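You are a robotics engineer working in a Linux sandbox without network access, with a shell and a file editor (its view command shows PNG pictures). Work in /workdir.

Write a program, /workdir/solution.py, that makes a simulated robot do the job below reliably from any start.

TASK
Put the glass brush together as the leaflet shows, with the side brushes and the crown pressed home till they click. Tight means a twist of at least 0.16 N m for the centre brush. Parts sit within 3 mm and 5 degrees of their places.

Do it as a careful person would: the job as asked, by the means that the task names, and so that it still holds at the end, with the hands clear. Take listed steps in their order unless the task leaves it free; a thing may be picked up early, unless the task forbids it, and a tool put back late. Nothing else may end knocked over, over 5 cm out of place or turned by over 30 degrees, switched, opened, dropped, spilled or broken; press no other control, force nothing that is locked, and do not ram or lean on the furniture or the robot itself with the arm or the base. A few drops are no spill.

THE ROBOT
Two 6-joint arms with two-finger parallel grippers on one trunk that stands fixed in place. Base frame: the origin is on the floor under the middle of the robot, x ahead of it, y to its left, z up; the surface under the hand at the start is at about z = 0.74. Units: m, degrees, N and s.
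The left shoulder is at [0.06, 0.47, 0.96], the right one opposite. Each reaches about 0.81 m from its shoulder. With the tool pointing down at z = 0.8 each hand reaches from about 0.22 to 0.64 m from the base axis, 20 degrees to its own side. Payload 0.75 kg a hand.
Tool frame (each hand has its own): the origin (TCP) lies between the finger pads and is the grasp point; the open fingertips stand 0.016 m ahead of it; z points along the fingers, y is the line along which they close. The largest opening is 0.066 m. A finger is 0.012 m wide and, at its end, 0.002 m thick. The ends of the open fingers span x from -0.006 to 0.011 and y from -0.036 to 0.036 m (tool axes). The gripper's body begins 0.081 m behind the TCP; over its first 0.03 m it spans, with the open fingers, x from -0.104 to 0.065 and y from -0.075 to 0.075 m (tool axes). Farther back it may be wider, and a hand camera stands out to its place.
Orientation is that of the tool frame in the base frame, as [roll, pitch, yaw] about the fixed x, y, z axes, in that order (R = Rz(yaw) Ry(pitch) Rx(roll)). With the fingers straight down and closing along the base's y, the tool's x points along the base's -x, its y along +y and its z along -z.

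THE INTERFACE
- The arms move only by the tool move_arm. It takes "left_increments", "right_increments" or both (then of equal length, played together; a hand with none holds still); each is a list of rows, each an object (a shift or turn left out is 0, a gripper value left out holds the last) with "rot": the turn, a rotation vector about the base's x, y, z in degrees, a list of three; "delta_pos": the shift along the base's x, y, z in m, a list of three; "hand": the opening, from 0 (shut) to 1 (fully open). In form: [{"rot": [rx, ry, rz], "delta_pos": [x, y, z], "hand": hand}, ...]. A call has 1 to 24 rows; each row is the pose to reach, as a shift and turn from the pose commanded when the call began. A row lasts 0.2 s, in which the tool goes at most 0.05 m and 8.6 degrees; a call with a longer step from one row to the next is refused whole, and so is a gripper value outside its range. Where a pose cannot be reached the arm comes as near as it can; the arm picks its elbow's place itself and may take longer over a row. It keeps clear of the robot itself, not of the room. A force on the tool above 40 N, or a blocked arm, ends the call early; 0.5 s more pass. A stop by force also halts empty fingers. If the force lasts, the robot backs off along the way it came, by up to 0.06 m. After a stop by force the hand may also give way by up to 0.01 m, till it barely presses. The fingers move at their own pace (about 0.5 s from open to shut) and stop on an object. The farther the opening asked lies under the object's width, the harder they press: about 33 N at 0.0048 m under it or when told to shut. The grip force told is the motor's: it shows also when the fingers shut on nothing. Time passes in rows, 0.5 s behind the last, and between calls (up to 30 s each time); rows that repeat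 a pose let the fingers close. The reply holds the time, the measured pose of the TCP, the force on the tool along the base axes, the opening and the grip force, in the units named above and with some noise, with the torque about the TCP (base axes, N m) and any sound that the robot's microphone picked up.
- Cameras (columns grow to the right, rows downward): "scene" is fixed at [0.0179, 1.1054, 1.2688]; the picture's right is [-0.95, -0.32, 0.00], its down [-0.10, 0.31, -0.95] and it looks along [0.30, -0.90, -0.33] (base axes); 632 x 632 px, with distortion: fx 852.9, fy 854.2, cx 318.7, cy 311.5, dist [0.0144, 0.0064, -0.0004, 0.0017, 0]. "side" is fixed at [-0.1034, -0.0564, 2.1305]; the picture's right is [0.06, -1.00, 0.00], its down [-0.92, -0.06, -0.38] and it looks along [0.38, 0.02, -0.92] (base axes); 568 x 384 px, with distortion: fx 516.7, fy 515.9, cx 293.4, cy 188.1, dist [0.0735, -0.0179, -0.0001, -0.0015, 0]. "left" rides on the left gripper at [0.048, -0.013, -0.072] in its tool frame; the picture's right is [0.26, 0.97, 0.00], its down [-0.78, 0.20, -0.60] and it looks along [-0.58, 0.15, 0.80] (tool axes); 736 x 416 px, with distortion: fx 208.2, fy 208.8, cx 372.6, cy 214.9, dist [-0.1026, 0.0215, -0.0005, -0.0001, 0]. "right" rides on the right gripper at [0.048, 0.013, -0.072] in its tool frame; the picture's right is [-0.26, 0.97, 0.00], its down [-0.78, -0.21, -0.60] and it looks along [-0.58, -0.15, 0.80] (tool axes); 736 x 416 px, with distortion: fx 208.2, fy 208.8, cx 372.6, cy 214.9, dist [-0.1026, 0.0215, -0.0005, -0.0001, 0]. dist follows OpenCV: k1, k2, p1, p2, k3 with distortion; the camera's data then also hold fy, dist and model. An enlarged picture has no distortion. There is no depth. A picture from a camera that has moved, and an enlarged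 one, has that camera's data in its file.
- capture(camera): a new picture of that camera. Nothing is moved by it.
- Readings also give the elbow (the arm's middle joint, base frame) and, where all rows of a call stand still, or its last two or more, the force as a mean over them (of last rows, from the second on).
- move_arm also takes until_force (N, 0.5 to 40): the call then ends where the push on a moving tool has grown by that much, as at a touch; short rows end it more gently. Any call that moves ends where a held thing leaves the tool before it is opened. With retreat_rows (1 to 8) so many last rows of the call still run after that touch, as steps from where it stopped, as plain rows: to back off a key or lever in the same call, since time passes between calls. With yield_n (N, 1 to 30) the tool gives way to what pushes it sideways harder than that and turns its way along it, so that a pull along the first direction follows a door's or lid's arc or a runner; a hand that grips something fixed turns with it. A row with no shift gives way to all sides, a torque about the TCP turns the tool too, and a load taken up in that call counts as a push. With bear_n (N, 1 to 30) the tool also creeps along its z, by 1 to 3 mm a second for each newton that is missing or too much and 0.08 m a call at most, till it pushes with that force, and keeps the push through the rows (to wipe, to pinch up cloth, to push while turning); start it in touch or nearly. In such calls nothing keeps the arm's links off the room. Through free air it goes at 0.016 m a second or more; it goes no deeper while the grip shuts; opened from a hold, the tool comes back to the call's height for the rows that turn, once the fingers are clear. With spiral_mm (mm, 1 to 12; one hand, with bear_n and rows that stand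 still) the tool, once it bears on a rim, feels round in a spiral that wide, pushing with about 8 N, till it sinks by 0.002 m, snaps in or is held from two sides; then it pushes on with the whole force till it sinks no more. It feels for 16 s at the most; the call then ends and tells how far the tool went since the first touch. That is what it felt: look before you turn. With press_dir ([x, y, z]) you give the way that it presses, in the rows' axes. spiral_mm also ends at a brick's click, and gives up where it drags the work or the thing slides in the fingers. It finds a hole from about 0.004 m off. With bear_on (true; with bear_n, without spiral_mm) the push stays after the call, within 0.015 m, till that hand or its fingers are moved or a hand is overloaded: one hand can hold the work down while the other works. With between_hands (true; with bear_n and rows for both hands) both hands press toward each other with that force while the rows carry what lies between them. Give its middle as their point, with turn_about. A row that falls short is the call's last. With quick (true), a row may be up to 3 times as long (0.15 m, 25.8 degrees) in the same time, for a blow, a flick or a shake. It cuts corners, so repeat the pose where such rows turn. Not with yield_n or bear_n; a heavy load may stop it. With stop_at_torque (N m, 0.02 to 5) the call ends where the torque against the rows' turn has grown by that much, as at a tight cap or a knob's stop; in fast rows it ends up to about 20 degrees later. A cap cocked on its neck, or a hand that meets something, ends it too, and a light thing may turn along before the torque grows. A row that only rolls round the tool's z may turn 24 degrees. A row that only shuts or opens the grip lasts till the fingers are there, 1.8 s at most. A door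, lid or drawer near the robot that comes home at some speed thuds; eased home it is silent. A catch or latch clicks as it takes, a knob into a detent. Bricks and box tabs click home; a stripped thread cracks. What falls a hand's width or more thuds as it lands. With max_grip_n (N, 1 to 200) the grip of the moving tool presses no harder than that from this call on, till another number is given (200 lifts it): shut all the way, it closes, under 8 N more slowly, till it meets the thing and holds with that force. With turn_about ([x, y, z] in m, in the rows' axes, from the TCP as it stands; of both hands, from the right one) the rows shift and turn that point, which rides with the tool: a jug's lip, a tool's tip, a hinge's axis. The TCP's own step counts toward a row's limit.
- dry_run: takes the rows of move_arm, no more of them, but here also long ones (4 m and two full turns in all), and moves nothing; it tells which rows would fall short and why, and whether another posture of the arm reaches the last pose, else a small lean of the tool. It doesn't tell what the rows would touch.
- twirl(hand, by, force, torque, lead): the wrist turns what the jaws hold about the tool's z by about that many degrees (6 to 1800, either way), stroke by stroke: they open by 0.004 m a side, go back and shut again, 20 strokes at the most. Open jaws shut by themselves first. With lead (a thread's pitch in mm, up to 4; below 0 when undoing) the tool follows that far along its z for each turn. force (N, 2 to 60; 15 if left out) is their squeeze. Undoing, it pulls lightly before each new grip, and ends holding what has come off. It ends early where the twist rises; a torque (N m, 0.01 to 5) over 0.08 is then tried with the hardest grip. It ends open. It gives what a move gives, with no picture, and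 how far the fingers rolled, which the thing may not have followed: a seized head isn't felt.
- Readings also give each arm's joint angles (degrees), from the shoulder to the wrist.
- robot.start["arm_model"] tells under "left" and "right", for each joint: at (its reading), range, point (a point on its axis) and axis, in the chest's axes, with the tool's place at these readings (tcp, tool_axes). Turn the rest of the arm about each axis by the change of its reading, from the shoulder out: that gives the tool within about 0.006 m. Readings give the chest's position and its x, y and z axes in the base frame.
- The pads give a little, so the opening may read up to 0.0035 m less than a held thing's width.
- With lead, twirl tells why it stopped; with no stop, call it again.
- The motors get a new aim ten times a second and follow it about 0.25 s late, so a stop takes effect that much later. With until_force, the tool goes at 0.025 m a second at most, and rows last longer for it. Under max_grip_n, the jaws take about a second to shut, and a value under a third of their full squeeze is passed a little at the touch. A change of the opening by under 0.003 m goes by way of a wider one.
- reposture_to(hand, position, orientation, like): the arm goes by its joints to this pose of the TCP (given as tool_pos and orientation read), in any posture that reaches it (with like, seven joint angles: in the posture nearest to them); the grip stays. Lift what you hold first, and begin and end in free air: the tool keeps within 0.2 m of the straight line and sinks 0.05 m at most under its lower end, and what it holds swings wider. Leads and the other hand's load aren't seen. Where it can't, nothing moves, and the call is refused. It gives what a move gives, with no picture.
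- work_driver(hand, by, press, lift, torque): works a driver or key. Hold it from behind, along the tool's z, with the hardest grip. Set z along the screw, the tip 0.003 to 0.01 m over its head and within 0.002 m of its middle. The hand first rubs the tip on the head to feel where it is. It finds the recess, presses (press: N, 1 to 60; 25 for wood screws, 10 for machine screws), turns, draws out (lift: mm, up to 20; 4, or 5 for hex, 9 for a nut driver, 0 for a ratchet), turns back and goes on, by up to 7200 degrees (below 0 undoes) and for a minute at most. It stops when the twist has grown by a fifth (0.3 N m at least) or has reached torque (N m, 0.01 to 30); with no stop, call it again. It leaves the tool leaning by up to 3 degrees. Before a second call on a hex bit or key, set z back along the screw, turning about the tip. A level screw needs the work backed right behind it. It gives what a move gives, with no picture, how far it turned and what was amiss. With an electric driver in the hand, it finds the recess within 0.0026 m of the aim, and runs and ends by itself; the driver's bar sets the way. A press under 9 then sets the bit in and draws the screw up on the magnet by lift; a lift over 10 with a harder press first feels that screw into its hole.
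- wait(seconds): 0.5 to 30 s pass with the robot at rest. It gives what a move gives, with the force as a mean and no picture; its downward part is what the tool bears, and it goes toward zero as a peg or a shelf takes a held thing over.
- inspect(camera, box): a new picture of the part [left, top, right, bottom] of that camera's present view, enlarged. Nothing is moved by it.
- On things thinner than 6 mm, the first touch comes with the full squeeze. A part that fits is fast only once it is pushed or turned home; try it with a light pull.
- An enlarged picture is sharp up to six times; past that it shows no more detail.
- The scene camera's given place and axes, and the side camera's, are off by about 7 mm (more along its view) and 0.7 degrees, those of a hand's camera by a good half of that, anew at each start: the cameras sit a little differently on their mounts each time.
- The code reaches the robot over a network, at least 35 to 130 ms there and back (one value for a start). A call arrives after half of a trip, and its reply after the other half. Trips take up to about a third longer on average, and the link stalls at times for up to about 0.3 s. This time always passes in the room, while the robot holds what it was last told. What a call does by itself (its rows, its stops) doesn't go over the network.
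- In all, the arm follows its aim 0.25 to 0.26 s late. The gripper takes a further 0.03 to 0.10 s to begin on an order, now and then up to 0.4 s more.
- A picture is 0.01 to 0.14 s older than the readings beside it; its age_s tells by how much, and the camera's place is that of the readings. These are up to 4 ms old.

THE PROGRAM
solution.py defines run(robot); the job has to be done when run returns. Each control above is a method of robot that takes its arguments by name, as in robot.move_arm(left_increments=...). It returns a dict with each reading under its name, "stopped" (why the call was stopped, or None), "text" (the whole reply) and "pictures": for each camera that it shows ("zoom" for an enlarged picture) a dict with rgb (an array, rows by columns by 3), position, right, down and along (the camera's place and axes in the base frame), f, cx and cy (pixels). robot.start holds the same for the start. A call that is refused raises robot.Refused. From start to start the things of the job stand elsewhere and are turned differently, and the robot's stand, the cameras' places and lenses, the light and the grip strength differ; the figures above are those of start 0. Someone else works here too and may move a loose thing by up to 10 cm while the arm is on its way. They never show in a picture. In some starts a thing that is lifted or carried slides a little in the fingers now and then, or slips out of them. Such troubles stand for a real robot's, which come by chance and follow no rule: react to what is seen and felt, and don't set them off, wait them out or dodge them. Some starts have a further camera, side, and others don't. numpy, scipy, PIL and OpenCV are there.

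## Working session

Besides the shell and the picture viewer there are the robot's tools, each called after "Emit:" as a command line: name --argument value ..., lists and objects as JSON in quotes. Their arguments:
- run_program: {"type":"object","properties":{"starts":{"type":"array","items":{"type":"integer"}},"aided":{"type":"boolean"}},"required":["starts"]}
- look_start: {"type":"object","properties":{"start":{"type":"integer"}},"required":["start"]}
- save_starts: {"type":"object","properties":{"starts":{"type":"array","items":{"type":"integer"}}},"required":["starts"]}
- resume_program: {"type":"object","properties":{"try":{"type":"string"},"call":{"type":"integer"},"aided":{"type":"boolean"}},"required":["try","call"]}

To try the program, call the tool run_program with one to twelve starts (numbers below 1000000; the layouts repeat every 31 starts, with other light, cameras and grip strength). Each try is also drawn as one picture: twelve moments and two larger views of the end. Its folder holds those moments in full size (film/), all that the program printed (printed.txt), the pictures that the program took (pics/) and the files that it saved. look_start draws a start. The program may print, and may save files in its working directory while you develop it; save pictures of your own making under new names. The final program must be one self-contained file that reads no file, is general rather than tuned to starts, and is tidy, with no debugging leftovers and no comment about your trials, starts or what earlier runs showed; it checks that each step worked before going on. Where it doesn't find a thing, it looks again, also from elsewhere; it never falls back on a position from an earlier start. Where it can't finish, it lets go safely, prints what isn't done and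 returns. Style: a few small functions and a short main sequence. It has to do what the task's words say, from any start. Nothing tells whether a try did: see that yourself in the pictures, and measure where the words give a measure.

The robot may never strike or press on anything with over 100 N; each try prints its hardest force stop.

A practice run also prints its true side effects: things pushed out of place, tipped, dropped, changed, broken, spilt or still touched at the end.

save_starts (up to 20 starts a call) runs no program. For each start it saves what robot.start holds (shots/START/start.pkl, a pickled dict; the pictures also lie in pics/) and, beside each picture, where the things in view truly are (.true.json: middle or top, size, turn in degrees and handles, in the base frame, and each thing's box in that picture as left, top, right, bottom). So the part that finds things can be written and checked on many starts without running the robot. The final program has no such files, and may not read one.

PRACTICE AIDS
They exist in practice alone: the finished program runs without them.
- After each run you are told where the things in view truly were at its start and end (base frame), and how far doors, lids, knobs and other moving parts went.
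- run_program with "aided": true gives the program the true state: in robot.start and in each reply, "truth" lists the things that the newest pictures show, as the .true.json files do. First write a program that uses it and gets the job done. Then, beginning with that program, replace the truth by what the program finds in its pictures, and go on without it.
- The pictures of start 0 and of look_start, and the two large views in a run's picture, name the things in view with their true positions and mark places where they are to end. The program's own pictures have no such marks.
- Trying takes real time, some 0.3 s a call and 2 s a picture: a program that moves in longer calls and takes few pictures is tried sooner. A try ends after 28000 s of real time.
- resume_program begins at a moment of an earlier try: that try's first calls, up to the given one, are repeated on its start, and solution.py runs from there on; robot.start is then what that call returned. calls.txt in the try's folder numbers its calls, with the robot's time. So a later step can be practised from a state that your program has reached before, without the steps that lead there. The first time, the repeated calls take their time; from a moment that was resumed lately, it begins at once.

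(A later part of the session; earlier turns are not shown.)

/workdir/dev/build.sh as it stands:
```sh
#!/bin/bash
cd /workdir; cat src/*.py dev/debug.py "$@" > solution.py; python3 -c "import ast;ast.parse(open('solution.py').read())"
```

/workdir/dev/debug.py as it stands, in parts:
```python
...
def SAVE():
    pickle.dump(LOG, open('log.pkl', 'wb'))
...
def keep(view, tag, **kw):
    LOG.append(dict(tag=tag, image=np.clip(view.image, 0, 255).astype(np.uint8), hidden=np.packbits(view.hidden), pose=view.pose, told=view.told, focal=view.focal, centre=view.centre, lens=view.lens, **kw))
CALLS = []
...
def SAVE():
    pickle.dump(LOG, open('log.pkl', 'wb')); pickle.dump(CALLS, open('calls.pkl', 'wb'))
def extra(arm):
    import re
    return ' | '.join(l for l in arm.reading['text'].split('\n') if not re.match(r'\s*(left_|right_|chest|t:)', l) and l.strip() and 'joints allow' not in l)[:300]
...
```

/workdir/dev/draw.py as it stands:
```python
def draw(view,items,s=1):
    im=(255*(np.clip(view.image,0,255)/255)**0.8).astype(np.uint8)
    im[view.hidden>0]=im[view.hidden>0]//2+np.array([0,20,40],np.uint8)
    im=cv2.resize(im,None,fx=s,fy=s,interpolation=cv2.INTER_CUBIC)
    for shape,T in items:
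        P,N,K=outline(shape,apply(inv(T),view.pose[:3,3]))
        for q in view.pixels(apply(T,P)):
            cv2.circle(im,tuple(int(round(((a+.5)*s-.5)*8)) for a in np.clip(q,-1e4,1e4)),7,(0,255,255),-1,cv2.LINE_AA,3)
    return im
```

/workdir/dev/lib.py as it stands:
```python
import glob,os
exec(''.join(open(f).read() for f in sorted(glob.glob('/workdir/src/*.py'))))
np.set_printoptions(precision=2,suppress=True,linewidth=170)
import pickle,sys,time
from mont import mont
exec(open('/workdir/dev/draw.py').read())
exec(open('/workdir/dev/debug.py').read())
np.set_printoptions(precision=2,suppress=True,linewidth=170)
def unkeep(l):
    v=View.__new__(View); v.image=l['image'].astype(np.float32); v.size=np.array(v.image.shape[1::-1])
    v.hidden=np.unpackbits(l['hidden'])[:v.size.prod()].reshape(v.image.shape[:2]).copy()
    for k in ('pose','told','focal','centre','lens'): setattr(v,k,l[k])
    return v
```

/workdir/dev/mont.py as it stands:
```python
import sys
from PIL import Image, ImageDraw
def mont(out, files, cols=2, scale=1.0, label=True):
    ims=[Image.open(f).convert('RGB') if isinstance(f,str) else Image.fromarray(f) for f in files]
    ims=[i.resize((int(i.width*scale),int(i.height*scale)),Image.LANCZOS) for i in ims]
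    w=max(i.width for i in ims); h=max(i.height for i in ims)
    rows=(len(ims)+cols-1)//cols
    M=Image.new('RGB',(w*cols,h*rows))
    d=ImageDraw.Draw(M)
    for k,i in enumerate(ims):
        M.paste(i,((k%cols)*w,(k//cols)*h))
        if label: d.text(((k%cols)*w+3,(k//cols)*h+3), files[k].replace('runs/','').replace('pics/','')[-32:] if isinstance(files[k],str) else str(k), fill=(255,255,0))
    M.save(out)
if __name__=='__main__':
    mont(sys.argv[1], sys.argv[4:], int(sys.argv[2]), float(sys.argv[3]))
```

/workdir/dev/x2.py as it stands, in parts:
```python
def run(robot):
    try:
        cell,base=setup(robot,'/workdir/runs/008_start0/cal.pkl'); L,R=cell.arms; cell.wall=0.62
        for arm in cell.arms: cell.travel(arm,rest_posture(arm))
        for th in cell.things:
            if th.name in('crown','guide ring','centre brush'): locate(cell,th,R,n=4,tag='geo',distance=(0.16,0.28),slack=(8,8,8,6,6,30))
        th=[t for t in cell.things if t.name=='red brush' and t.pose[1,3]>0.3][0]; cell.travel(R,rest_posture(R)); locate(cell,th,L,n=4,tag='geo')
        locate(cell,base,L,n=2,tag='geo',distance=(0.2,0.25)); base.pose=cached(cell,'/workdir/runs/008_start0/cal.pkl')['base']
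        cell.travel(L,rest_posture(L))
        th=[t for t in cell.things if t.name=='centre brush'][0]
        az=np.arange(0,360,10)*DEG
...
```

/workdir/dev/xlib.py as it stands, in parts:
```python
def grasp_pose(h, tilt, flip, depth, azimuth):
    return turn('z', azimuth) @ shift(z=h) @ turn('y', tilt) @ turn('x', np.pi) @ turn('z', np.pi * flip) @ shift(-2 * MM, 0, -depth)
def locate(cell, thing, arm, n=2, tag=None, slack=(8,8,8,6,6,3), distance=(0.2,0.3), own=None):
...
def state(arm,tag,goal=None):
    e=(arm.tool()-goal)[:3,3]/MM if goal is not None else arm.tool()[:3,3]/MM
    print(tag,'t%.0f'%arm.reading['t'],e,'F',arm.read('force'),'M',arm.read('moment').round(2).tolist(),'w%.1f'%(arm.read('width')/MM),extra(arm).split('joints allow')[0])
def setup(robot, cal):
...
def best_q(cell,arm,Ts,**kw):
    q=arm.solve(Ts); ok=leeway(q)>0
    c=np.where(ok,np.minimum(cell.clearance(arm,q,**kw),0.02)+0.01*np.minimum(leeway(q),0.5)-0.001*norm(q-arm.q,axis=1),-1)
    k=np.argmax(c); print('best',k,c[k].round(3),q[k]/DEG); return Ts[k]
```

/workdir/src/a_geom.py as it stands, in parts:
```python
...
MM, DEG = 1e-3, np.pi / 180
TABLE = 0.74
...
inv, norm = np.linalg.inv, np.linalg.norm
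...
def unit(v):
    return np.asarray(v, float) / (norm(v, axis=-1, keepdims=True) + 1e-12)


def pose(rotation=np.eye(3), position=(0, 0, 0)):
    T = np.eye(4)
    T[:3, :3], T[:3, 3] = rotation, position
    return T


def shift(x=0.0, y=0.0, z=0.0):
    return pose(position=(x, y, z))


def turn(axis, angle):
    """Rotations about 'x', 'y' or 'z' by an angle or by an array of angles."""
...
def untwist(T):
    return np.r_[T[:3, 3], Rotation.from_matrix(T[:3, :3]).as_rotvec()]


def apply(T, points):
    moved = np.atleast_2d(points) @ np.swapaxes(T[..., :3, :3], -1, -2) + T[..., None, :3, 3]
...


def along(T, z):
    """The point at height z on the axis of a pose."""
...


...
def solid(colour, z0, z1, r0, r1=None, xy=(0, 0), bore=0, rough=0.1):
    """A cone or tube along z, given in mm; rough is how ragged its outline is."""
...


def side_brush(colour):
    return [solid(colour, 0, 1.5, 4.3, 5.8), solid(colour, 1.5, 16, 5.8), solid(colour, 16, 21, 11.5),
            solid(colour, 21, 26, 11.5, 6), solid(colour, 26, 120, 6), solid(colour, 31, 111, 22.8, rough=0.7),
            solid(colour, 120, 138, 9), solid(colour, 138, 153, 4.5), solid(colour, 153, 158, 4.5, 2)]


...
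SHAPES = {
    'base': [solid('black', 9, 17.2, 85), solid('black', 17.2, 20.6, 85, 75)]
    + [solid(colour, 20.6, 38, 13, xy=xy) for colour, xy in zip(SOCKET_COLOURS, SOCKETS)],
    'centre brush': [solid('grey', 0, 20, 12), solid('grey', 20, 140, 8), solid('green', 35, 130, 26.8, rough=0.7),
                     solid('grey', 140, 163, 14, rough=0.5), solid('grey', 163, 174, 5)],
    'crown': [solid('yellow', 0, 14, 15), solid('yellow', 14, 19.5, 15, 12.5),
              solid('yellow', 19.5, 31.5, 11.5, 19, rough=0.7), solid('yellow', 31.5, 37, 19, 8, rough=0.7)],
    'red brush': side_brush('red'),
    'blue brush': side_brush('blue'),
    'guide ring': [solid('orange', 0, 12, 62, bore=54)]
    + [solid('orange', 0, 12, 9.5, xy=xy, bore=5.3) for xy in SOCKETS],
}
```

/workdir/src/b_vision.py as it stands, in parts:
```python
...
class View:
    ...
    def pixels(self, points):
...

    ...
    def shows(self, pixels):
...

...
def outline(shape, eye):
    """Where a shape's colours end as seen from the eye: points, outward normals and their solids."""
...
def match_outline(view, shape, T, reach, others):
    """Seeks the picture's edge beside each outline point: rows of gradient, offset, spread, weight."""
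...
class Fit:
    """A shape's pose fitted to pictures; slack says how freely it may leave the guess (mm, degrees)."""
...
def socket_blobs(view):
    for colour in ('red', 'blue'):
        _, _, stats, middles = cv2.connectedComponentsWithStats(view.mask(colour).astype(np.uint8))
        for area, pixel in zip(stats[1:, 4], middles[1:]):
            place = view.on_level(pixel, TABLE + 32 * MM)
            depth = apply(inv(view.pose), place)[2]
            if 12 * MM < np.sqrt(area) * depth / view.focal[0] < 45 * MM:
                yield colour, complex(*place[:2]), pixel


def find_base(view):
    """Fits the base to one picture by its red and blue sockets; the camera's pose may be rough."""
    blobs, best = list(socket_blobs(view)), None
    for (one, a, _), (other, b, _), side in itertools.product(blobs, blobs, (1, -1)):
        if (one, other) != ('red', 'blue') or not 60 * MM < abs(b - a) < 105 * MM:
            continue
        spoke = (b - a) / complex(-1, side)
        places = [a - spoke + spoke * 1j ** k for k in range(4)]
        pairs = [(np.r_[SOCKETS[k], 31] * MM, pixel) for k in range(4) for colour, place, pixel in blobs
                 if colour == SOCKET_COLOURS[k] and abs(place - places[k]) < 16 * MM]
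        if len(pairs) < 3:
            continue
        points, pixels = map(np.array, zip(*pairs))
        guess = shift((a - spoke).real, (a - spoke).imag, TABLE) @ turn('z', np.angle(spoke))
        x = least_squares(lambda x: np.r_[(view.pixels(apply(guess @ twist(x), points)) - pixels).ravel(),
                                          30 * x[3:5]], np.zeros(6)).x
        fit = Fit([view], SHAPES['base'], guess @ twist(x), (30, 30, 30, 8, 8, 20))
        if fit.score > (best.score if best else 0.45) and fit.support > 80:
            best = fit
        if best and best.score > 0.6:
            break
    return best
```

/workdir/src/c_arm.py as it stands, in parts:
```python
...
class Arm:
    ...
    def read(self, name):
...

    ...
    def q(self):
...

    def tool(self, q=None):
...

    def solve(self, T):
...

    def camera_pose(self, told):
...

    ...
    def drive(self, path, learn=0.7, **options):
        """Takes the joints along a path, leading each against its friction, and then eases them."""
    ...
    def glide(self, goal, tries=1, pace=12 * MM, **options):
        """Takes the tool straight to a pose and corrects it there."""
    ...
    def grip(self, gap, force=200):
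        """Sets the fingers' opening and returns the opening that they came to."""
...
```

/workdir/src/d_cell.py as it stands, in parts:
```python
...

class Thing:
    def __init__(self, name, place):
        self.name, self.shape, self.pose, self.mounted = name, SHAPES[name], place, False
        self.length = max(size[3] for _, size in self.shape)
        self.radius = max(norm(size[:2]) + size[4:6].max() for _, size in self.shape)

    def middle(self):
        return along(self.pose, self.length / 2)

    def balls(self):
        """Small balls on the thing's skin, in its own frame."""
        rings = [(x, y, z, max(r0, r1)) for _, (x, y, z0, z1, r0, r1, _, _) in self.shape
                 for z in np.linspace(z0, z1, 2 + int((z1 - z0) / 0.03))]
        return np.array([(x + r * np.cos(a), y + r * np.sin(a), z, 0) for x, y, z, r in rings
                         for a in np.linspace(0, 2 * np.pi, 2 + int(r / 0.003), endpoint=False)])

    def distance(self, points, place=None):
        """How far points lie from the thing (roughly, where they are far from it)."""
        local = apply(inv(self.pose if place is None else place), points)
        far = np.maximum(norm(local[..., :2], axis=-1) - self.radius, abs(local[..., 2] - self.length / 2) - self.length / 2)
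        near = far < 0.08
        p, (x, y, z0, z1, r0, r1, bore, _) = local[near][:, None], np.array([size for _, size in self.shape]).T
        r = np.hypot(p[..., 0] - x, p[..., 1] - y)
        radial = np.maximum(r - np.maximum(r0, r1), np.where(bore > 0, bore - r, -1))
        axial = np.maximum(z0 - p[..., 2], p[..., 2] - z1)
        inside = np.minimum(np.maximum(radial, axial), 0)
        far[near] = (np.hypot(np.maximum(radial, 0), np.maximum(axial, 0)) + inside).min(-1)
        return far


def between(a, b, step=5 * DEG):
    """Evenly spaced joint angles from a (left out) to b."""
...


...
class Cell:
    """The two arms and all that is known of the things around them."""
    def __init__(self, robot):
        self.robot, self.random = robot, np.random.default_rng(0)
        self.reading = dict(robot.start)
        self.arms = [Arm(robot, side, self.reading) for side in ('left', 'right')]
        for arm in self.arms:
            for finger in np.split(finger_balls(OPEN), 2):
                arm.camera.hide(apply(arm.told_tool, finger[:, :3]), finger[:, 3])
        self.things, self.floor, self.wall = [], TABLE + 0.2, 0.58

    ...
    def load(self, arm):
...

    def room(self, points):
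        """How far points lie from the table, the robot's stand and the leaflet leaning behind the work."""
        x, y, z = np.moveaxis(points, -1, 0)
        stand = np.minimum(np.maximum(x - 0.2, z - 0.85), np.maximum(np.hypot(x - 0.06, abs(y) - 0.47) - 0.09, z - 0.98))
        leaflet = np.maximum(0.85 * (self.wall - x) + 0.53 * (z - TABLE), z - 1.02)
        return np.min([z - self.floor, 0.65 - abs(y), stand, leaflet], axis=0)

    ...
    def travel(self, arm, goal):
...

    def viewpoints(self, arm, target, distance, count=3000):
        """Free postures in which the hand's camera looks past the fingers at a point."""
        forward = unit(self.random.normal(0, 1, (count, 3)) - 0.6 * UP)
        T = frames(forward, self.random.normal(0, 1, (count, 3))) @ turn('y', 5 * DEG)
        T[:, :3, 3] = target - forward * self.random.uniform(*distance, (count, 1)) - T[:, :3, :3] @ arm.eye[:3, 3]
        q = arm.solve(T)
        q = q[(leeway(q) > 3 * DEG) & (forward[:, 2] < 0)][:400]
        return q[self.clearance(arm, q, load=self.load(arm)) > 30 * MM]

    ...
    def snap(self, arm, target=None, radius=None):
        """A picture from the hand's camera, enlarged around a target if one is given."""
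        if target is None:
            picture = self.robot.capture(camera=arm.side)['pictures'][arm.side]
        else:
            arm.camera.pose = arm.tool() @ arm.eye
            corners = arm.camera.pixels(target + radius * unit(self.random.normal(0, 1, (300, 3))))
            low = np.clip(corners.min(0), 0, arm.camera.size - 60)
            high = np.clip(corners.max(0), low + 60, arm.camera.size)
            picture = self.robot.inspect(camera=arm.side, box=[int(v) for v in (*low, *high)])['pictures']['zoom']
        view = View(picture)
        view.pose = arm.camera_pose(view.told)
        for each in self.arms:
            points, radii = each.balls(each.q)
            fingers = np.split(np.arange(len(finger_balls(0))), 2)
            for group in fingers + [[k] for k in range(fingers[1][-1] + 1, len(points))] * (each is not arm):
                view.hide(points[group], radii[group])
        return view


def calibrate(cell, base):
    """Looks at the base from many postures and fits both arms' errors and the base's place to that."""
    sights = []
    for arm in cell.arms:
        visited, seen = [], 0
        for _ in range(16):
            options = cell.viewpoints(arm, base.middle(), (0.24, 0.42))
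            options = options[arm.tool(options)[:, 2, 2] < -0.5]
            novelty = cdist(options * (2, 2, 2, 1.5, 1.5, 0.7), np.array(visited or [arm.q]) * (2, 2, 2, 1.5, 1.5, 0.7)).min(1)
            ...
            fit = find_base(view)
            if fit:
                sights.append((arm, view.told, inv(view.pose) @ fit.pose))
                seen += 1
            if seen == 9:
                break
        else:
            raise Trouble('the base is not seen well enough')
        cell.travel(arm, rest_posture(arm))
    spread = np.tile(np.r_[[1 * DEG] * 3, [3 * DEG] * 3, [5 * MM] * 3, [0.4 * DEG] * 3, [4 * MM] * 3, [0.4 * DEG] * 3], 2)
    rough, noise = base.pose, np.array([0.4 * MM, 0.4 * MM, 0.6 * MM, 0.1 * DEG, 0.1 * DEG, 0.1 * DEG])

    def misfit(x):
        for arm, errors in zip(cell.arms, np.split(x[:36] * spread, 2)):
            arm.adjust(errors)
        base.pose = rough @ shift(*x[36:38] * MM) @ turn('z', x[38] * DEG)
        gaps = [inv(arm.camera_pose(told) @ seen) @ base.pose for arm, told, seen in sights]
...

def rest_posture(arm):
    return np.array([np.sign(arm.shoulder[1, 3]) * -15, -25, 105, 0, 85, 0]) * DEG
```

View /tmp/b.png

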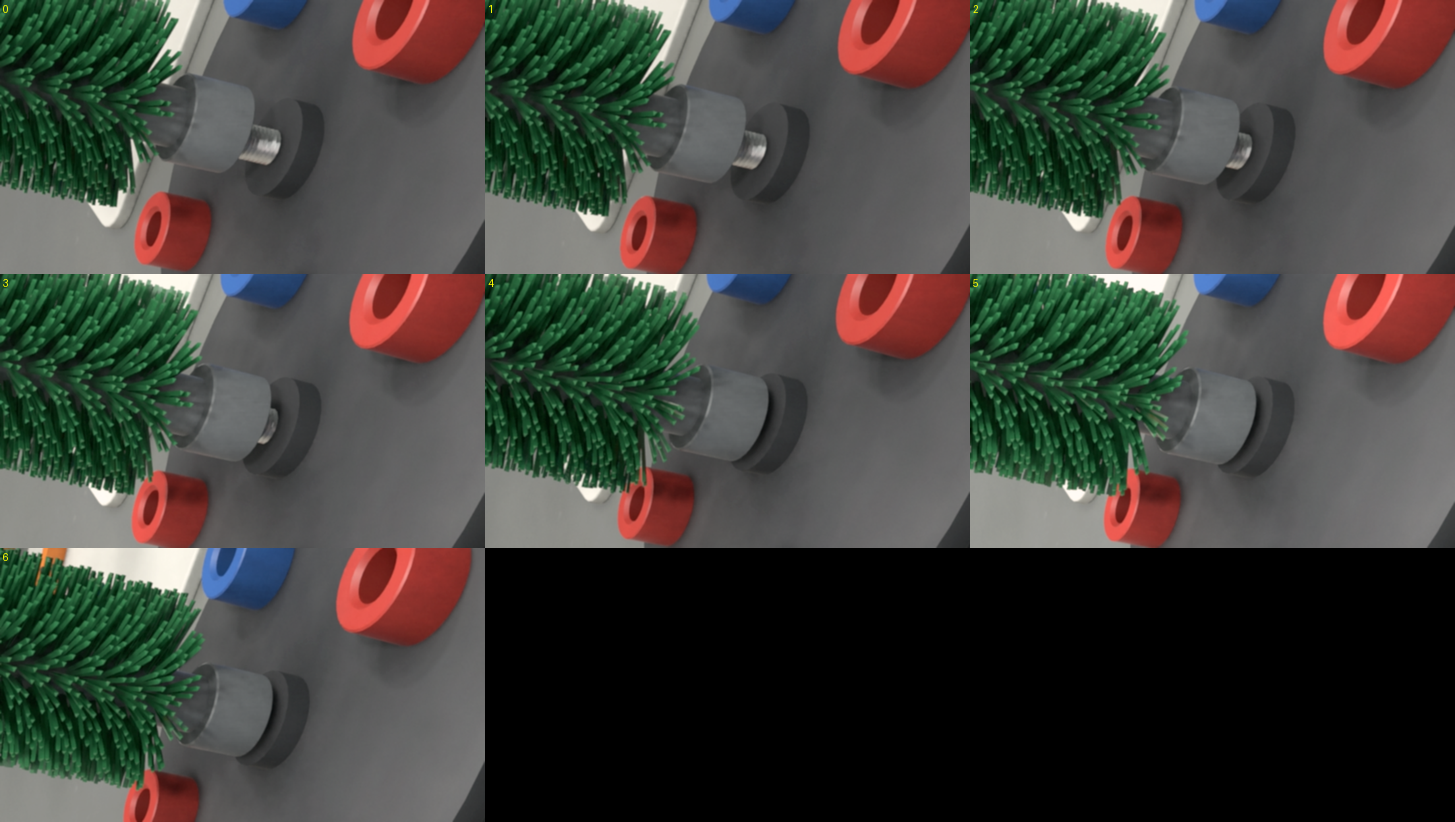

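View /tmp/a.png

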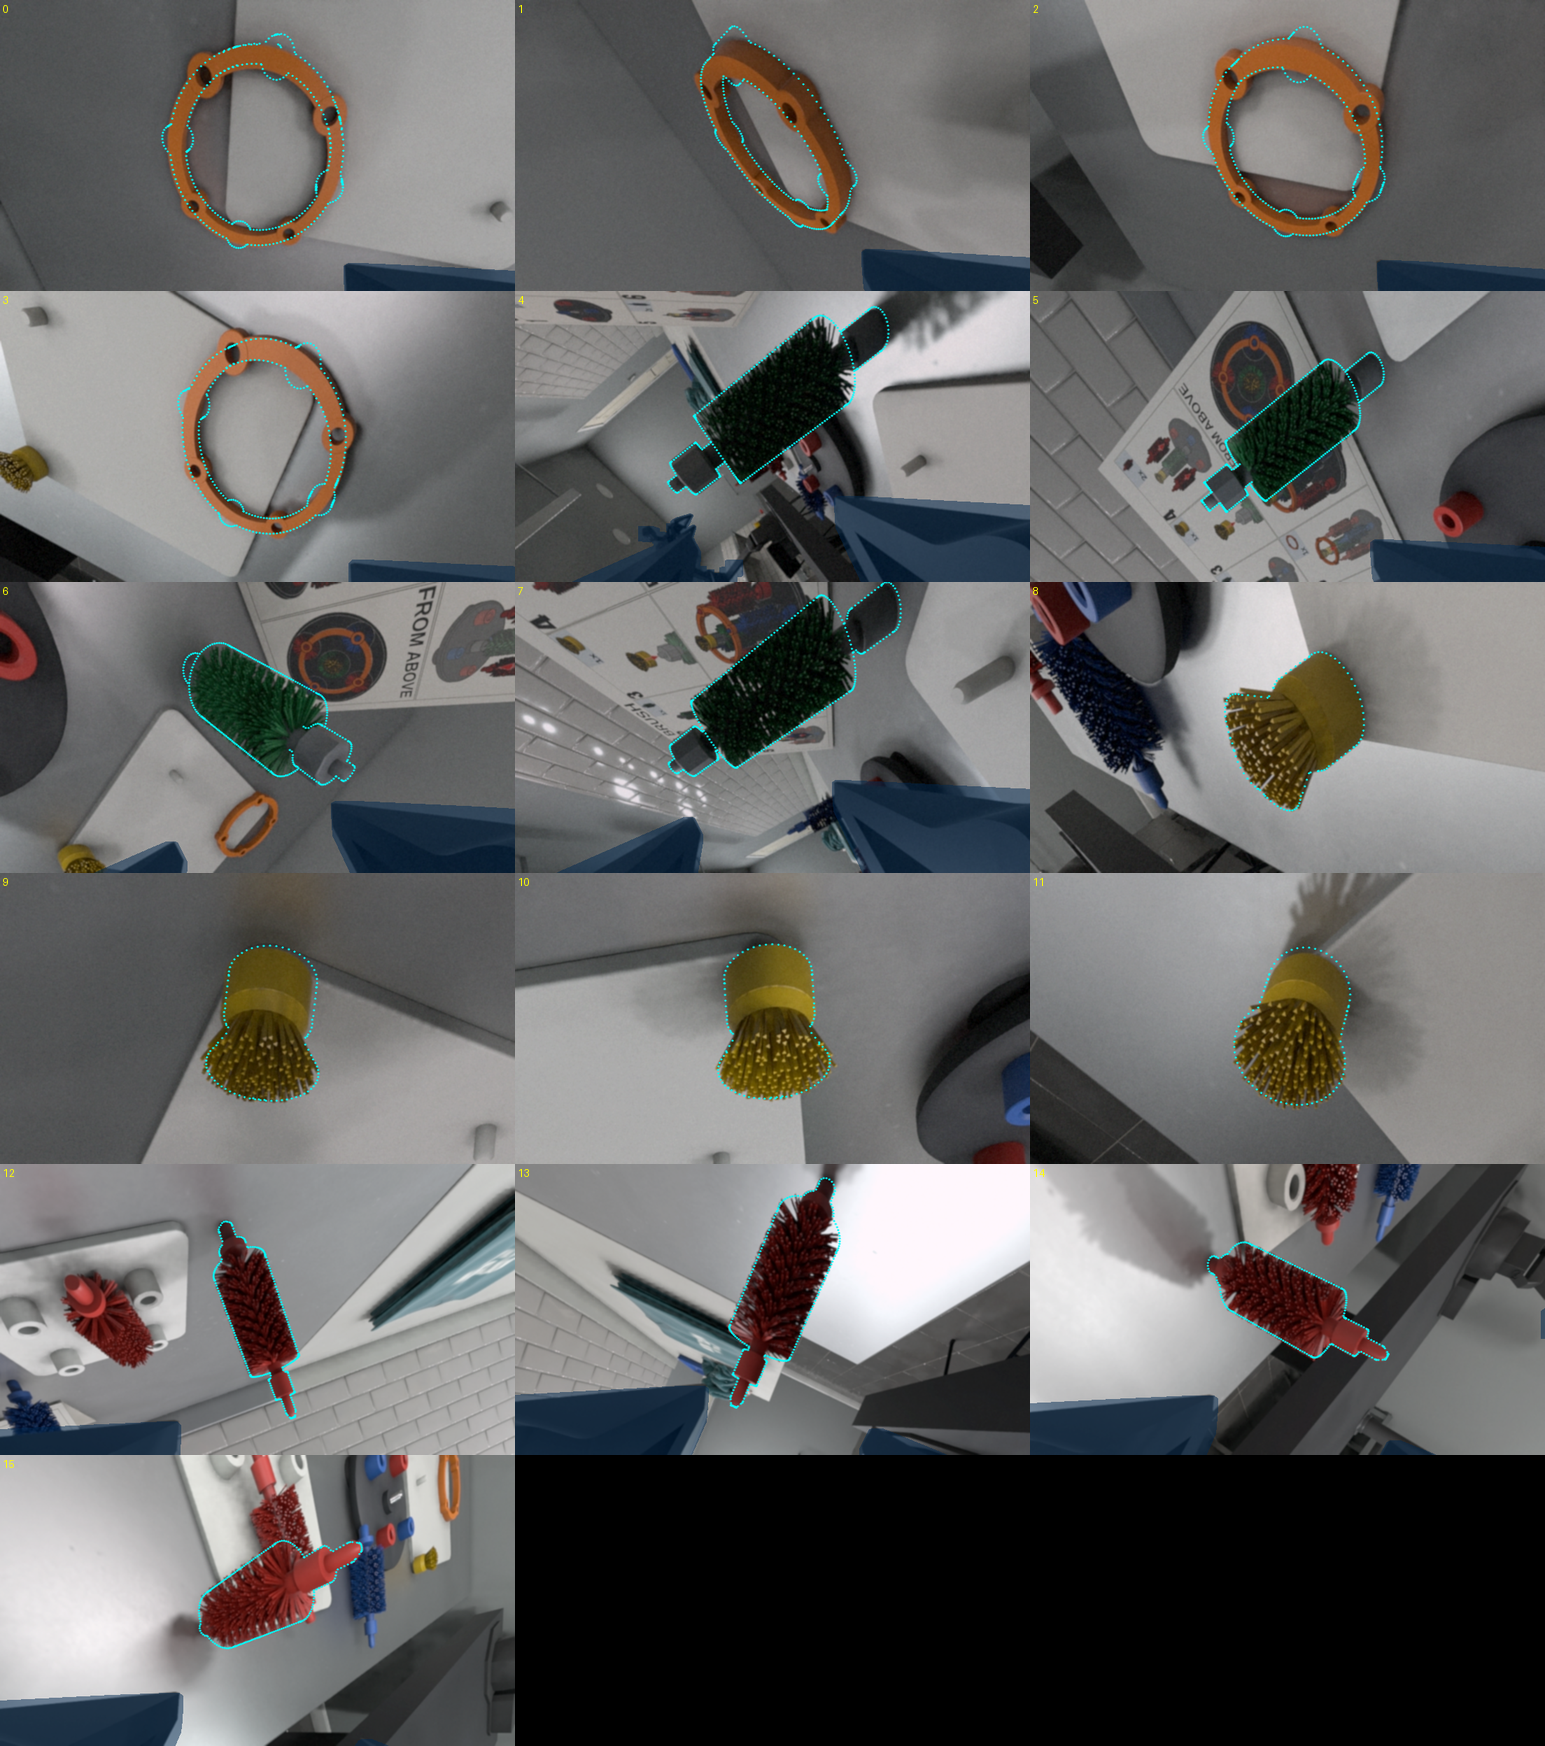

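```bash
cd /workdir; cat > dev/refine.py <<'E'
from lib import *
def refine(sets,shape,it=5,sd=0.5,verbose=True):
    shape=[(c,s.copy()) for c,s in shape]; n=len(shape)*5
    for k in range(it):
        A=np.eye(n)/(sd*MM)**2; b=np.zeros(n); sc=[]
        for S in sets:
            f=Fit(S['views'],shape,S['place'],(5,5,5,5,5,5),3); S['place']=f.pose; sc.append(f.score); Js=[];Gs=[];R=[]
            for v in S['views']:
                rows=match_outline(v,shape,f.pose,1*MM,())
                P,N,K=outline(shape,apply(inv(f.pose),v.pose[:3,3])); m=v.shows(v.pixels(apply(f.pose,P))); P,N,K=P[m],N[m],K[m]
                G=np.zeros((len(P),n))
                for i,(p,nn,kk) in enumerate(zip(P,N,K)):
                    x,y,z0,z1,r0,r1,bore,_=shape[kk][1]; t=(p[2]-z0)/(z1-z0); rad=p[:2]-(x,y); nr=unit(rad)@nn[:2]
                    G[i,kk*5:kk*5+2]=nn[2]*np.array([1-t,t])
                    if bore and abs(norm(rad)-bore)<1e-5: G[i,kk*5+4]=nr
                    else: G[i,kk*5+2:kk*5+4]=nr*np.array([1-t,t])
                Gs.append(G); R.append(rows)
            G=np.vstack(Gs); R=np.vstack(R); J=R[:,:6]; w=R[:,8]/(1+(R[:,6]/(3*R[:,7]+0.3*MM))**2)**2/R[:,7]**2/10
            H=inv(J.T@(J*w[:,None])+np.eye(6)); G=G-J@(H@(J.T@(G*w[:,None])))
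            A+=G.T@(G*w[:,None]); b+=G.T@(w*R[:,6])
        d=np.linalg.solve(A,b).reshape(-1,5)
        for (c,s),x in zip(shape,d): s[2:7]+=x
    print(np.round(sc,2))
    for c,s in shape: print('  ',c,(s[:7]/MM).round(1))
    return shape
if __name__=='__main__':
    LG=[l for l in pickle.load(open('runs/013_start0/log.pkl','rb')) if l['tag'] in('geo',)]
    for name in ('guide ring','crown','red brush','centre brush','base'):
        L=[l for l in LG if l['name']==name]; S=dict(views=[unkeep(l) for l in L],place=L[0]['place'])
        if name=='guide ring': S['place']=Fit(S['views'],SHAPES[name],S['place']@turn('z',45*DEG),(5,5,5,5,5,20),8).pose
        print(name); sh=refine([S],SHAPES[name],8); print(S['place'][:3,3]*1000, S['place'][:3,2]/DEG)
        if name=='guide ring': mont('/tmp/a.png',[draw(v,[(sh,S['place'])]) for v in S['views']],2)
E
python3 dev/refine.py
```

```text
guide ring
[0.63]
   orange [ 0.   0.   0.4 12.  62.6 62.9 53. ]
   orange [58.   0.   0.2 11.8  9.9 10.4  4.9]
   orange [ 0.  58.   0.5 11.9 10.2 10.4  5. ]
   orange [-58.    0.    0.1  12.   10.   10.4   5.3]
   orange [ -0.  -58.   -0.7  11.9   9.4  10.4   5.3]
[ 480.74 -445.85  745.63] [-0.15 -0.33 57.29]
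crown
[0.58]
   yellow [ 0.   0.   0.6 14.  14.9 14.8  0. ]
   yellow [ 0.   0.  14.  19.7 15.  13.   0. ]
   yellow [ 0.   0.  19.2 31.  12.  19.   0. ]
   yellow [ 0.   0.  32.  36.6 18.6  7.8  0. ]
[ 354.44 -223.63  745.39] [ 0.24 -1.52 57.28]
red brush
[0.56]
   red [ 0.   0.  -0.2  1.5  4.4  5.8  0. ]
   red [ 0.   0.   1.3 16.   5.5  5.9  0. ]
   red [ 0.   0.  15.3 21.  11.1 11.3  0. ]
   red [ 0.   0.  20.9 26.  11.3  6.   0. ]
   red [  0.    0.   26.  120.    6.    5.7   0. ]
   red [  0.    0.   34.  109.4  21.8  23.    0. ]
   red [  0.    0.  119.8 138.1   8.8   8.9   0. ]
   red [  0.    0.  138.  153.    4.4   4.5   0. ]
   red [  0.    0.  153.4 157.6   4.7   2.5   0. ]
[362.81 309.23 738.58] [ 0.19  0.01 57.3 ]
centre brush
[0.49]
   grey [ 0.   0.   0.7 20.1 11.8 11.8  0. ]
   grey [  0.    0.   20.  140.    7.8   7.9   0. ]
   green [  0.    0.   37.  128.4  26.1  26.5   0. ]
   grey [  0.    0.  139.8 161.9  14.9  14.2   0. ]
   grey [  0.    0.  162.9 174.1   5.    4.5   0. ]
[ 566.13 -224.45  738.22] [-0.27  0.21 57.29]
base
[0.79]
   black [ 0.   0.   8.3 17.2 85.1 85.   0. ]
   black [ 0.   0.  17.3 20.6 85.1 75.   0. ]
   red [58.   0.  20.4 38.  12.8 12.8  0. ]
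   blue [ 0.  58.  20.6 38.1 12.8 13.   0. ]
   red [-58.    0.   20.7  38.2  12.9  13.    0. ]
   blue [ -0.  -58.   20.7  38.2  12.9  12.9   0. ]
[445.9  -76.99 739.66] [-0.2   0.15 57.3 ]
```

View /tmp/a.png

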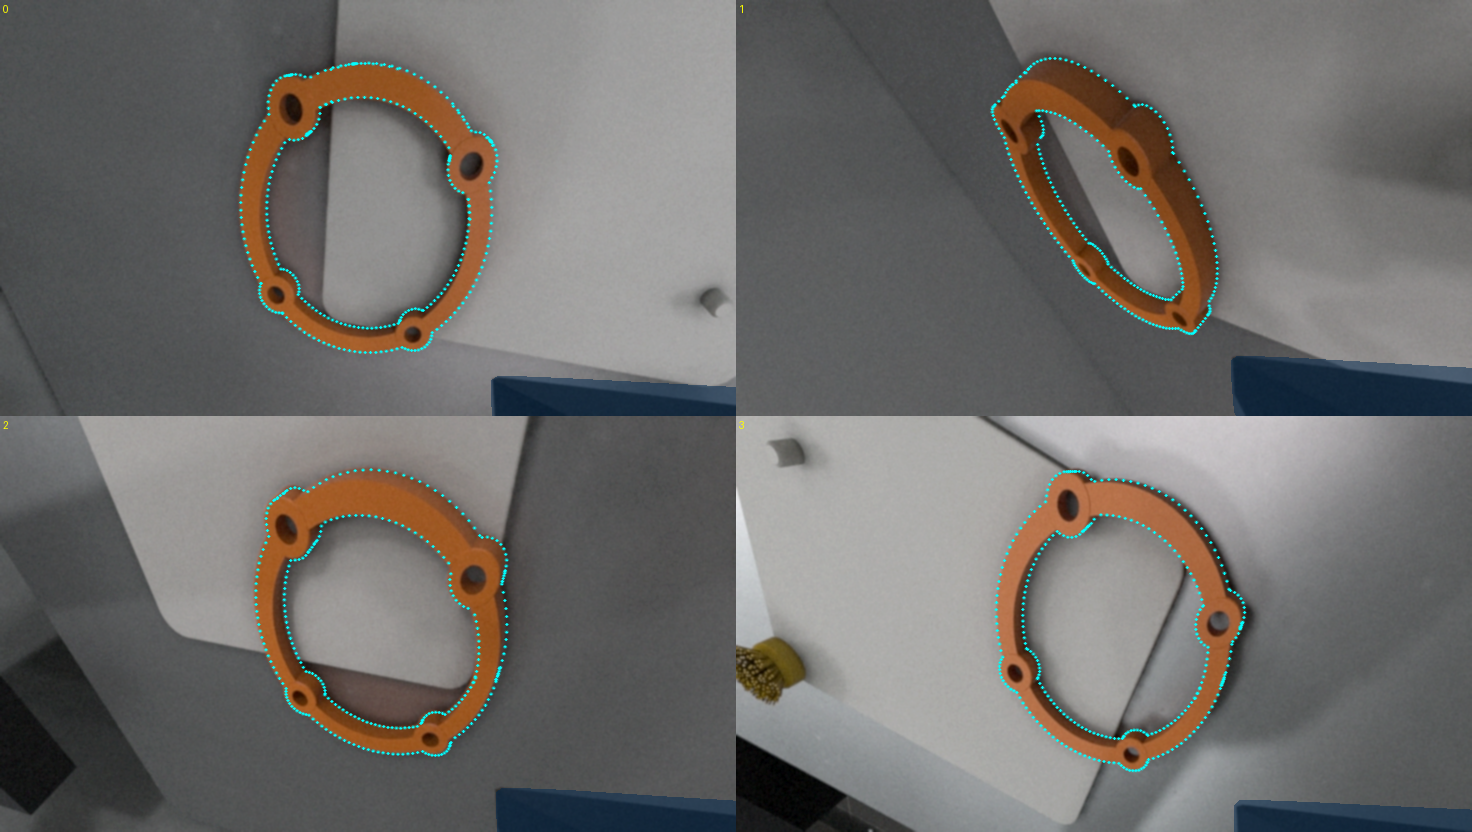

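```bash
cd /workdir; python3 - <<'E'
s=open('src/a_geom.py').read()
s=s.replace("solid(colour, 31, 111, 22.8, rough=0.7)","solid(colour, 33, 110, 22.5, rough=0.7)").replace("solid(colour, 16, 21, 11.5),\n            solid(colour, 21, 26, 11.5, 6)","solid(colour, 16, 21, 11.3),\n            solid(colour, 21, 26, 11.3, 6)")
s=s.replace("solid('black', 9, 17.2, 85), solid('black', 17.2, 20.6, 85, 75)","solid('black', 10.5, 19.2, 85), solid('black', 19.2, 22.6, 85, 75)").replace("solid(colour, 20.6, 38, 13, xy=xy)","solid(colour, 22.6, 40, 13, xy=xy)")
s=s.replace("solid('green', 35, 130, 26.8, rough=0.7)","solid('green', 37, 128.5, 26.4, rough=0.7)").replace("solid('grey', 140, 163, 14, rough=0.5), solid('grey', 163, 174, 5)","solid('grey', 140, 162, 14.5, rough=0.5), solid('grey', 162, 174, 4.8)")
s=s.replace("solid('orange', 0, 12, 62, bore=54)","solid('orange', 0, 12, 63, bore=53)").replace("9.5, xy=xy, bore=5.3","10.2, xy=xy, bore=5")
s=s.replace("solid('yellow', 14, 19.5, 15, 12.5)","solid('yellow', 14, 19.5, 15, 13)").replace("19.5, 31.5, 11.5, 19","19.5, 31.5, 12, 19")
open('src/a_geom.py','w').write(s)
s=open('src/b_vision.py').read()
s=s.replace("TABLE + 32 * MM","TABLE + 34 * MM").replace("SOCKETS[k], 31]","SOCKETS[k], 33]")
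open('src/b_vision.py','w').write(s)
import pickle
c=pickle.load(open('runs/008_start0/cal.pkl','rb')); c['err'][8]+=0.002; c['err'][26]+=0.002
pickle.dump(c,open('dev/cal0.pkl','wb'))
E
cat >> dev/xlib.py <<'E'
def put_centre(cell,base,L,R,tilt=0):
        th=[t for t in cell.things if t.name=='centre brush'][0]
        locate(cell,th,R,n=2)
        az=np.arange(0,360,10)*DEG
        T=best_q(cell,R,th.pose@grasp_pose(0.150,tilt,0,6*MM,az),gap=0.05)
        R.gap=0.05
        cell.travel(R,R.solve(shift(z=0.03)@T))
        R.glide(T,3)
        R.held,R.grasp=th,inv(R.tool())@th.pose
        R.grip(0); state(R,'grip',T)
        R.glide(shift(z=0.06)@T)
        goal=best_q(cell,R,base.pose@turn('z',az)@shift(z=0.056)@inv(R.grasp))
        cell.travel(R,R.solve(shift(z=0.015)@goal)); R.glide(goal,2); th.pose=R.tool()@R.grasp
        locate(cell,th,L,own=R,n=1)
        goal=best_q(cell,R,base.pose@turn('z',az)@shift(z=0.046)@inv(R.grasp))
        R.glide(shift(z=0.005)@goal,4); state(R,'hover',goal)
        R.glide(shift(z=-0.012)@goal,learn=0); state(R,'down',goal)
        R.grip(0.045); R.held=None; th.pose=base.pose@shift(z=0.035)
        return th
def watch(cell,L,base,th,tag=''):
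    v=cell.snap(L,along(base.pose,0.07),0.12); b0=getattr(base,'first',base.pose); base.first=b0
    f=Fit([v],base.shape,base.pose,(8,8,0.2,0.1,0.1,20),8,[(th.shape,th.pose)]); th.pose=f.pose@inv(base.pose)@th.pose; base.pose=f.pose
    g=Fit([v],th.shape,th.pose,(0.3,0.3,3,1,1,1),3); d=untwist(inv(b0)@f.pose); keep(v,'watch',name=th.name,place=g.pose)
    print(tag,'base',(f.pose-b0)[:2,3]/MM,'yaw %.1f s%.2f'%(d[5]/DEG,f.score),'brush z %.1f'%((g.pose[2,3]-TABLE)/MM),'tilt',g.pose[:2,2]/DEG)
E
cat > dev/x4.py <<'E'
def run(robot):
    try:
        cell,base=setup(robot,'/workdir/dev/cal0.pkl'); L,R=cell.arms; cell.wall=0.62
        for arm in cell.arms: cell.travel(arm,rest_posture(arm))
        th=put_centre(cell,base,L,R); watch(cell,L,base,th); print('calls',len(CALLS))
        az=np.arange(0,360,5)*DEG
        for k in range(7):
            Ts=th.pose@grasp_pose(0.150,0,0,6*MM,az)@shift(2*MM); q=R.solve(Ts); T=Ts[np.argmin(abs(q[:,5]+90*DEG))]
            R.drive(between(R.q,R.solve(T))); R.glide(T,3); R.grip(0); M=[]
            for j in range(6):
                path=np.array([th.pose@turn('z',-(30*j+a)*DEG)@shift(z=-1*MM)@inv(th.pose)@T for a in np.linspace(6,30,5)])
                R.drive(R.solve(path),learn=0); M.append(R.read('moment')[2])
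                if extra(R): print(extra(R))
            print(k,'w%.1f'%(R.read('width')/MM),'M',np.array(M).round(2).tolist(),(R.tool()-path[-1])[:3,3]/MM,end=' '); R.grip(0.045); watch(cell,L,base,th)
    except Exception: traceback.print_exc()
    SAVE()
E
dev/build.sh dev/xlib.py dev/x4.py
```

```text
(no output)
```

Emit:
run_program --starts '[0]' --aided true

```text
start 0: the program ran to its end; ended at 257 s after 117 calls; force stops 0; side effects: none; picture: runs/014_start0/film.png
truly, at the start (base frame, m): brush base middle [0.444, -0.076, 0.763], turned -86.0 degrees; guide ring middle [0.478, -0.444, 0.754], turned 84.0 degrees; centre brush middle [0.563, -0.223, 0.827], turned 56.0 degrees; crown brush middle [0.352, -0.223, 0.767], turned 101.0 degrees; side brush middle [0.363, 0.31, 0.819], turned -31.0 degrees; side brush middle [0.526, 0.063, 0.819], turned -153.0 degrees; side brush middle [0.341, 0.023, 0.763], turned 79.0 degrees; side brush middle [0.411, 0.2, 0.771], turned 98.0 degrees; side brush board middle [0.433, 0.185, 0.753], turned -92.0 degrees; centre brush board middle [0.435, -0.34, 0.752], turned -90.0 degrees
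truly, at the end (base frame, m): brush base middle [0.439, -0.07, 0.763], turned -98.0 degrees; guide ring middle [0.478, -0.444, 0.754], turned 84.0 degrees; centre brush middle [0.439, -0.07, 0.857], turned 138.0 degrees; crown brush middle [0.352, -0.223, 0.767], turned 101.0 degrees; side brush middle [0.363, 0.31, 0.819], turned -31.0 degrees; side brush middle [0.526, 0.063, 0.819], turned -153.0 degrees; side brush middle [0.342, 0.026, 0.763], turned 83.0 degrees; side brush middle [0.411, 0.2, 0.771], turned 98.0 degrees; side brush board middle [0.433, 0.185, 0.753], turned -92.0 degrees; glass brush leaflet middle [0.726, -0.138, 0.873], turned -91.0 degrees; centre brush board middle [0.435, -0.34, 0.752], turned -90.0 degrees
locate centre brush moved [-0.3 -3.5 -0.4] [-0.1 -0.2 -0. ] score 0.55 doubt 0.12 0.12
best 9 0.012 [23.9 48.4 45.2  4.8 87.8 62.2]
grip t41 [ 0.5  0.  -0.8] F [-4.1 -2.6  0.1] M [0.08, 0.0, -0.05] w28.7 
best 11 0.023 [43.5 44.4 41.8  4.9 95.1 68.4]
locate centre brush moved [2.2 0.9 0.3] [ 1.4 -3.7  0. ] score 0.63 doubt 0.65 1.47
best 19 0.023 [45.6 40.8 50.5  1.7 88.  -9.3]
hover t65 [-0.3  0.2  4.7] F [-0.9 -0.7 -3.7] M [0.05, -0.09, 0.01] w28.7 
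down t67 [ -0.4   0.4 -10. ] F [-0.5 -1.2 -2.3] M [0.31, -0.18, 0.01] w28.7 
 base [-0.1  0.4] yaw 0.0 s0.79 brush z 34.8 tilt [-0.1 -1.2]
calls 24
0 w28.3 M [0.1, 0.05, 0.01, 0.11, 0.06, 0.05] [ 0.7 -1.5  1.3]  base [-0.1  0.5] yaw 0.0 s0.79 brush z 34.3 tilt [-0.1 -0.9]
1 w28.3 M [0.05, 0.06, 0.06, 0.04, 0.08, 0.01] [-0.5 -1.1 -0.3]  base [-1.5  1.2] yaw -2.1 s0.79 brush z 33.4 tilt [-0.1 -1. ]
2 w28.3 M [0.13, -0.04, 0.03, -0.04, 0.0, 0.05] [ 1.1 -2.4  0.3]  base [-1.5  1.2] yaw -2.1 s0.79 brush z 32.6 tilt [-0.1 -0.9]
3 w28.3 M [0.05, -0.02, 0.04, 0.07, 0.08, -0.01] [ 0.5 -1.4 -1.6]  base [-1.6  1.3] yaw -2.2 s0.79 brush z 31.9 tilt [-0.  -0.7]
4 w28.3 M [0.08, 0.08, 0.12, 0.05, 0.07, 0.04] [ 0.2 -1.1  0.7]  base [-2.1  2. ] yaw -2.8 s0.78 brush z 31.2 tilt [-0.1 -0.4]
5 w28.3 M [0.09, 0.1, 0.08, 0.08, 0.05, 0.3] [-1.   0.3 -0.1]  base [-4.1  4.4] yaw -5.3 s0.78 brush z 30.5 tilt [-0.  -0.2]
6 w28.7 M [0.4, 0.69, 0.51, 0.26, 0.61, 0.48] [-0.5 -0.5 -0.9]  base [-5.   6.2] yaw -12.0 s0.78 brush z 30.3 tilt [-0.1 -0.5]
```

```bash
cd /workdir; python3 - <<'E'
s=open('src/d_cell.py').read()
s=s.replace("self.things, self.floor, self.wall = [], TABLE + 0.2, 0.58","self.things, self.floor = [], TABLE + 0.2\n        self.leaflet, self.leaflet_width = shift(0.5, 0, TABLE), 2.0")
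s=s.replace("        leaflet = np.maximum(0.85 * (self.wall - x) + 0.53 * (z - TABLE), z - 1.02)\n","""        back, across, up = np.moveaxis(apply(inv(self.leaflet), points), -1, 0)
        leaflet = np.max([up * np.sin(LEAN) - back * np.cos(LEAN), abs(across) - self.leaflet_width / 2, up - 0.27], axis=0)
""")
s=s.replace("class Thing:","LEAN = 30 * DEG\n\n\nclass Thing:")
a=s.index('def calibrate'); b=s.index('def rest_posture')
cal=s[a:b]; s=s[:a]+s[b:]
s=s.replace('''    def viewpoints(self''','''    def park(self, arm):
        goal = np.array([np.sign(arm.shoulder[1, 3]) * -15, -25, 105, 0, 85, 0]) * DEG
        if norm(arm.q - goal) > 5 * DEG:
            self.travel(arm, goal)

    def viewpoints(self''')
s=s[:s.index('def rest_posture')].rstrip()+'\n'
open('src/d_cell.py','w').write(s)
cal=cal.replace("cell.travel(arm, rest_posture(arm))","cell.park(arm)")
open('src/e_survey.py','w').write('''

# ---------------------------------------------------------------- finding things

def grid(xs, ys, zs):
    return np.stack(np.meshgrid(xs, ys, zs, indexing='ij'), -1)


def overview(cell, count=4):
    """Wide pictures that together show the whole table and the leaflet from several sides."""
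    points = grid(np.linspace(0.24, 0.72, 9), np.linspace(-0.6, 0.48, 19), [0.77, 0.88]).reshape(-1, 3)
    points = points[(points[:, 2] > 0.8) == (points[:, 0] > 0.62)]
    wanted, views = np.ones(len(points)), []
    for arm in cell.arms:
        for _ in range(count):
            targets = points[cell.random.integers(len(points), size=12000)]
            q = cell.viewpoints(arm, targets, (0.3, 0.5), len(targets))
            eyes = arm.tool(q) @ arm.eye
            local = apply(inv(eyes), points)
            arm.camera.pose = np.eye(4)
            seen = arm.camera.shows(arm.camera.pixels(local)) * np.clip(2.5 - 3.5 * norm(local, axis=-1), 0, 1)
            apart = np.min([norm(eyes[:, :3, 3] - v.pose[:3, 3], axis=1) for v in views] + [np.full(len(q), 0.16)], axis=0)
            best = np.argmax(seen @ wanted * (apart + 0.03) / (8 + norm(q - arm.q, axis=1)))
            cell.travel(arm, q[best])
            views.append(cell.snap(arm))
            wanted *= 1 - 0.6 * seen[best]
        cell.park(arm)
    return views


'''+cal.rstrip()+'\n')
s=open('src/d_cell.py').read()
s=s.replace("        view.pose = arm.camera_pose(view.told)\n","        view.arm, view.pose = arm, arm.camera_pose(view.told)\n")
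open('src/d_cell.py','w').write(s)
E
cat > dev/x5.py <<'E'
def run(robot):
    try:
        cell=Cell(robot)
        for arm in cell.arms: cell.park(arm)
        views=overview(cell)
        fits=[f for f in map(find_base,views) if f]; print([round(f.score,2) for f in fits])
        T=max(fits,key=lambda f:f.score*f.support).pose
        base=Thing('base',shift(*T[:2,3],TABLE)@turn('z',np.arctan2(T[1,0],T[0,0]))); cell.things.append(base)
        err=calibrate(cell,base)
        pickle.dump(dict(err=err,eyes=[a.told_eye for a in cell.arms],base=base.pose),open('cal.pkl','wb'))
        for v in views: v.pose=v.arm.camera_pose(v.told); keep(v,'wide',side=v.arm.side)
    except Exception: traceback.print_exc()
    SAVE()
E
dev/build.sh dev/x5.py
```

```text
(no output)
```

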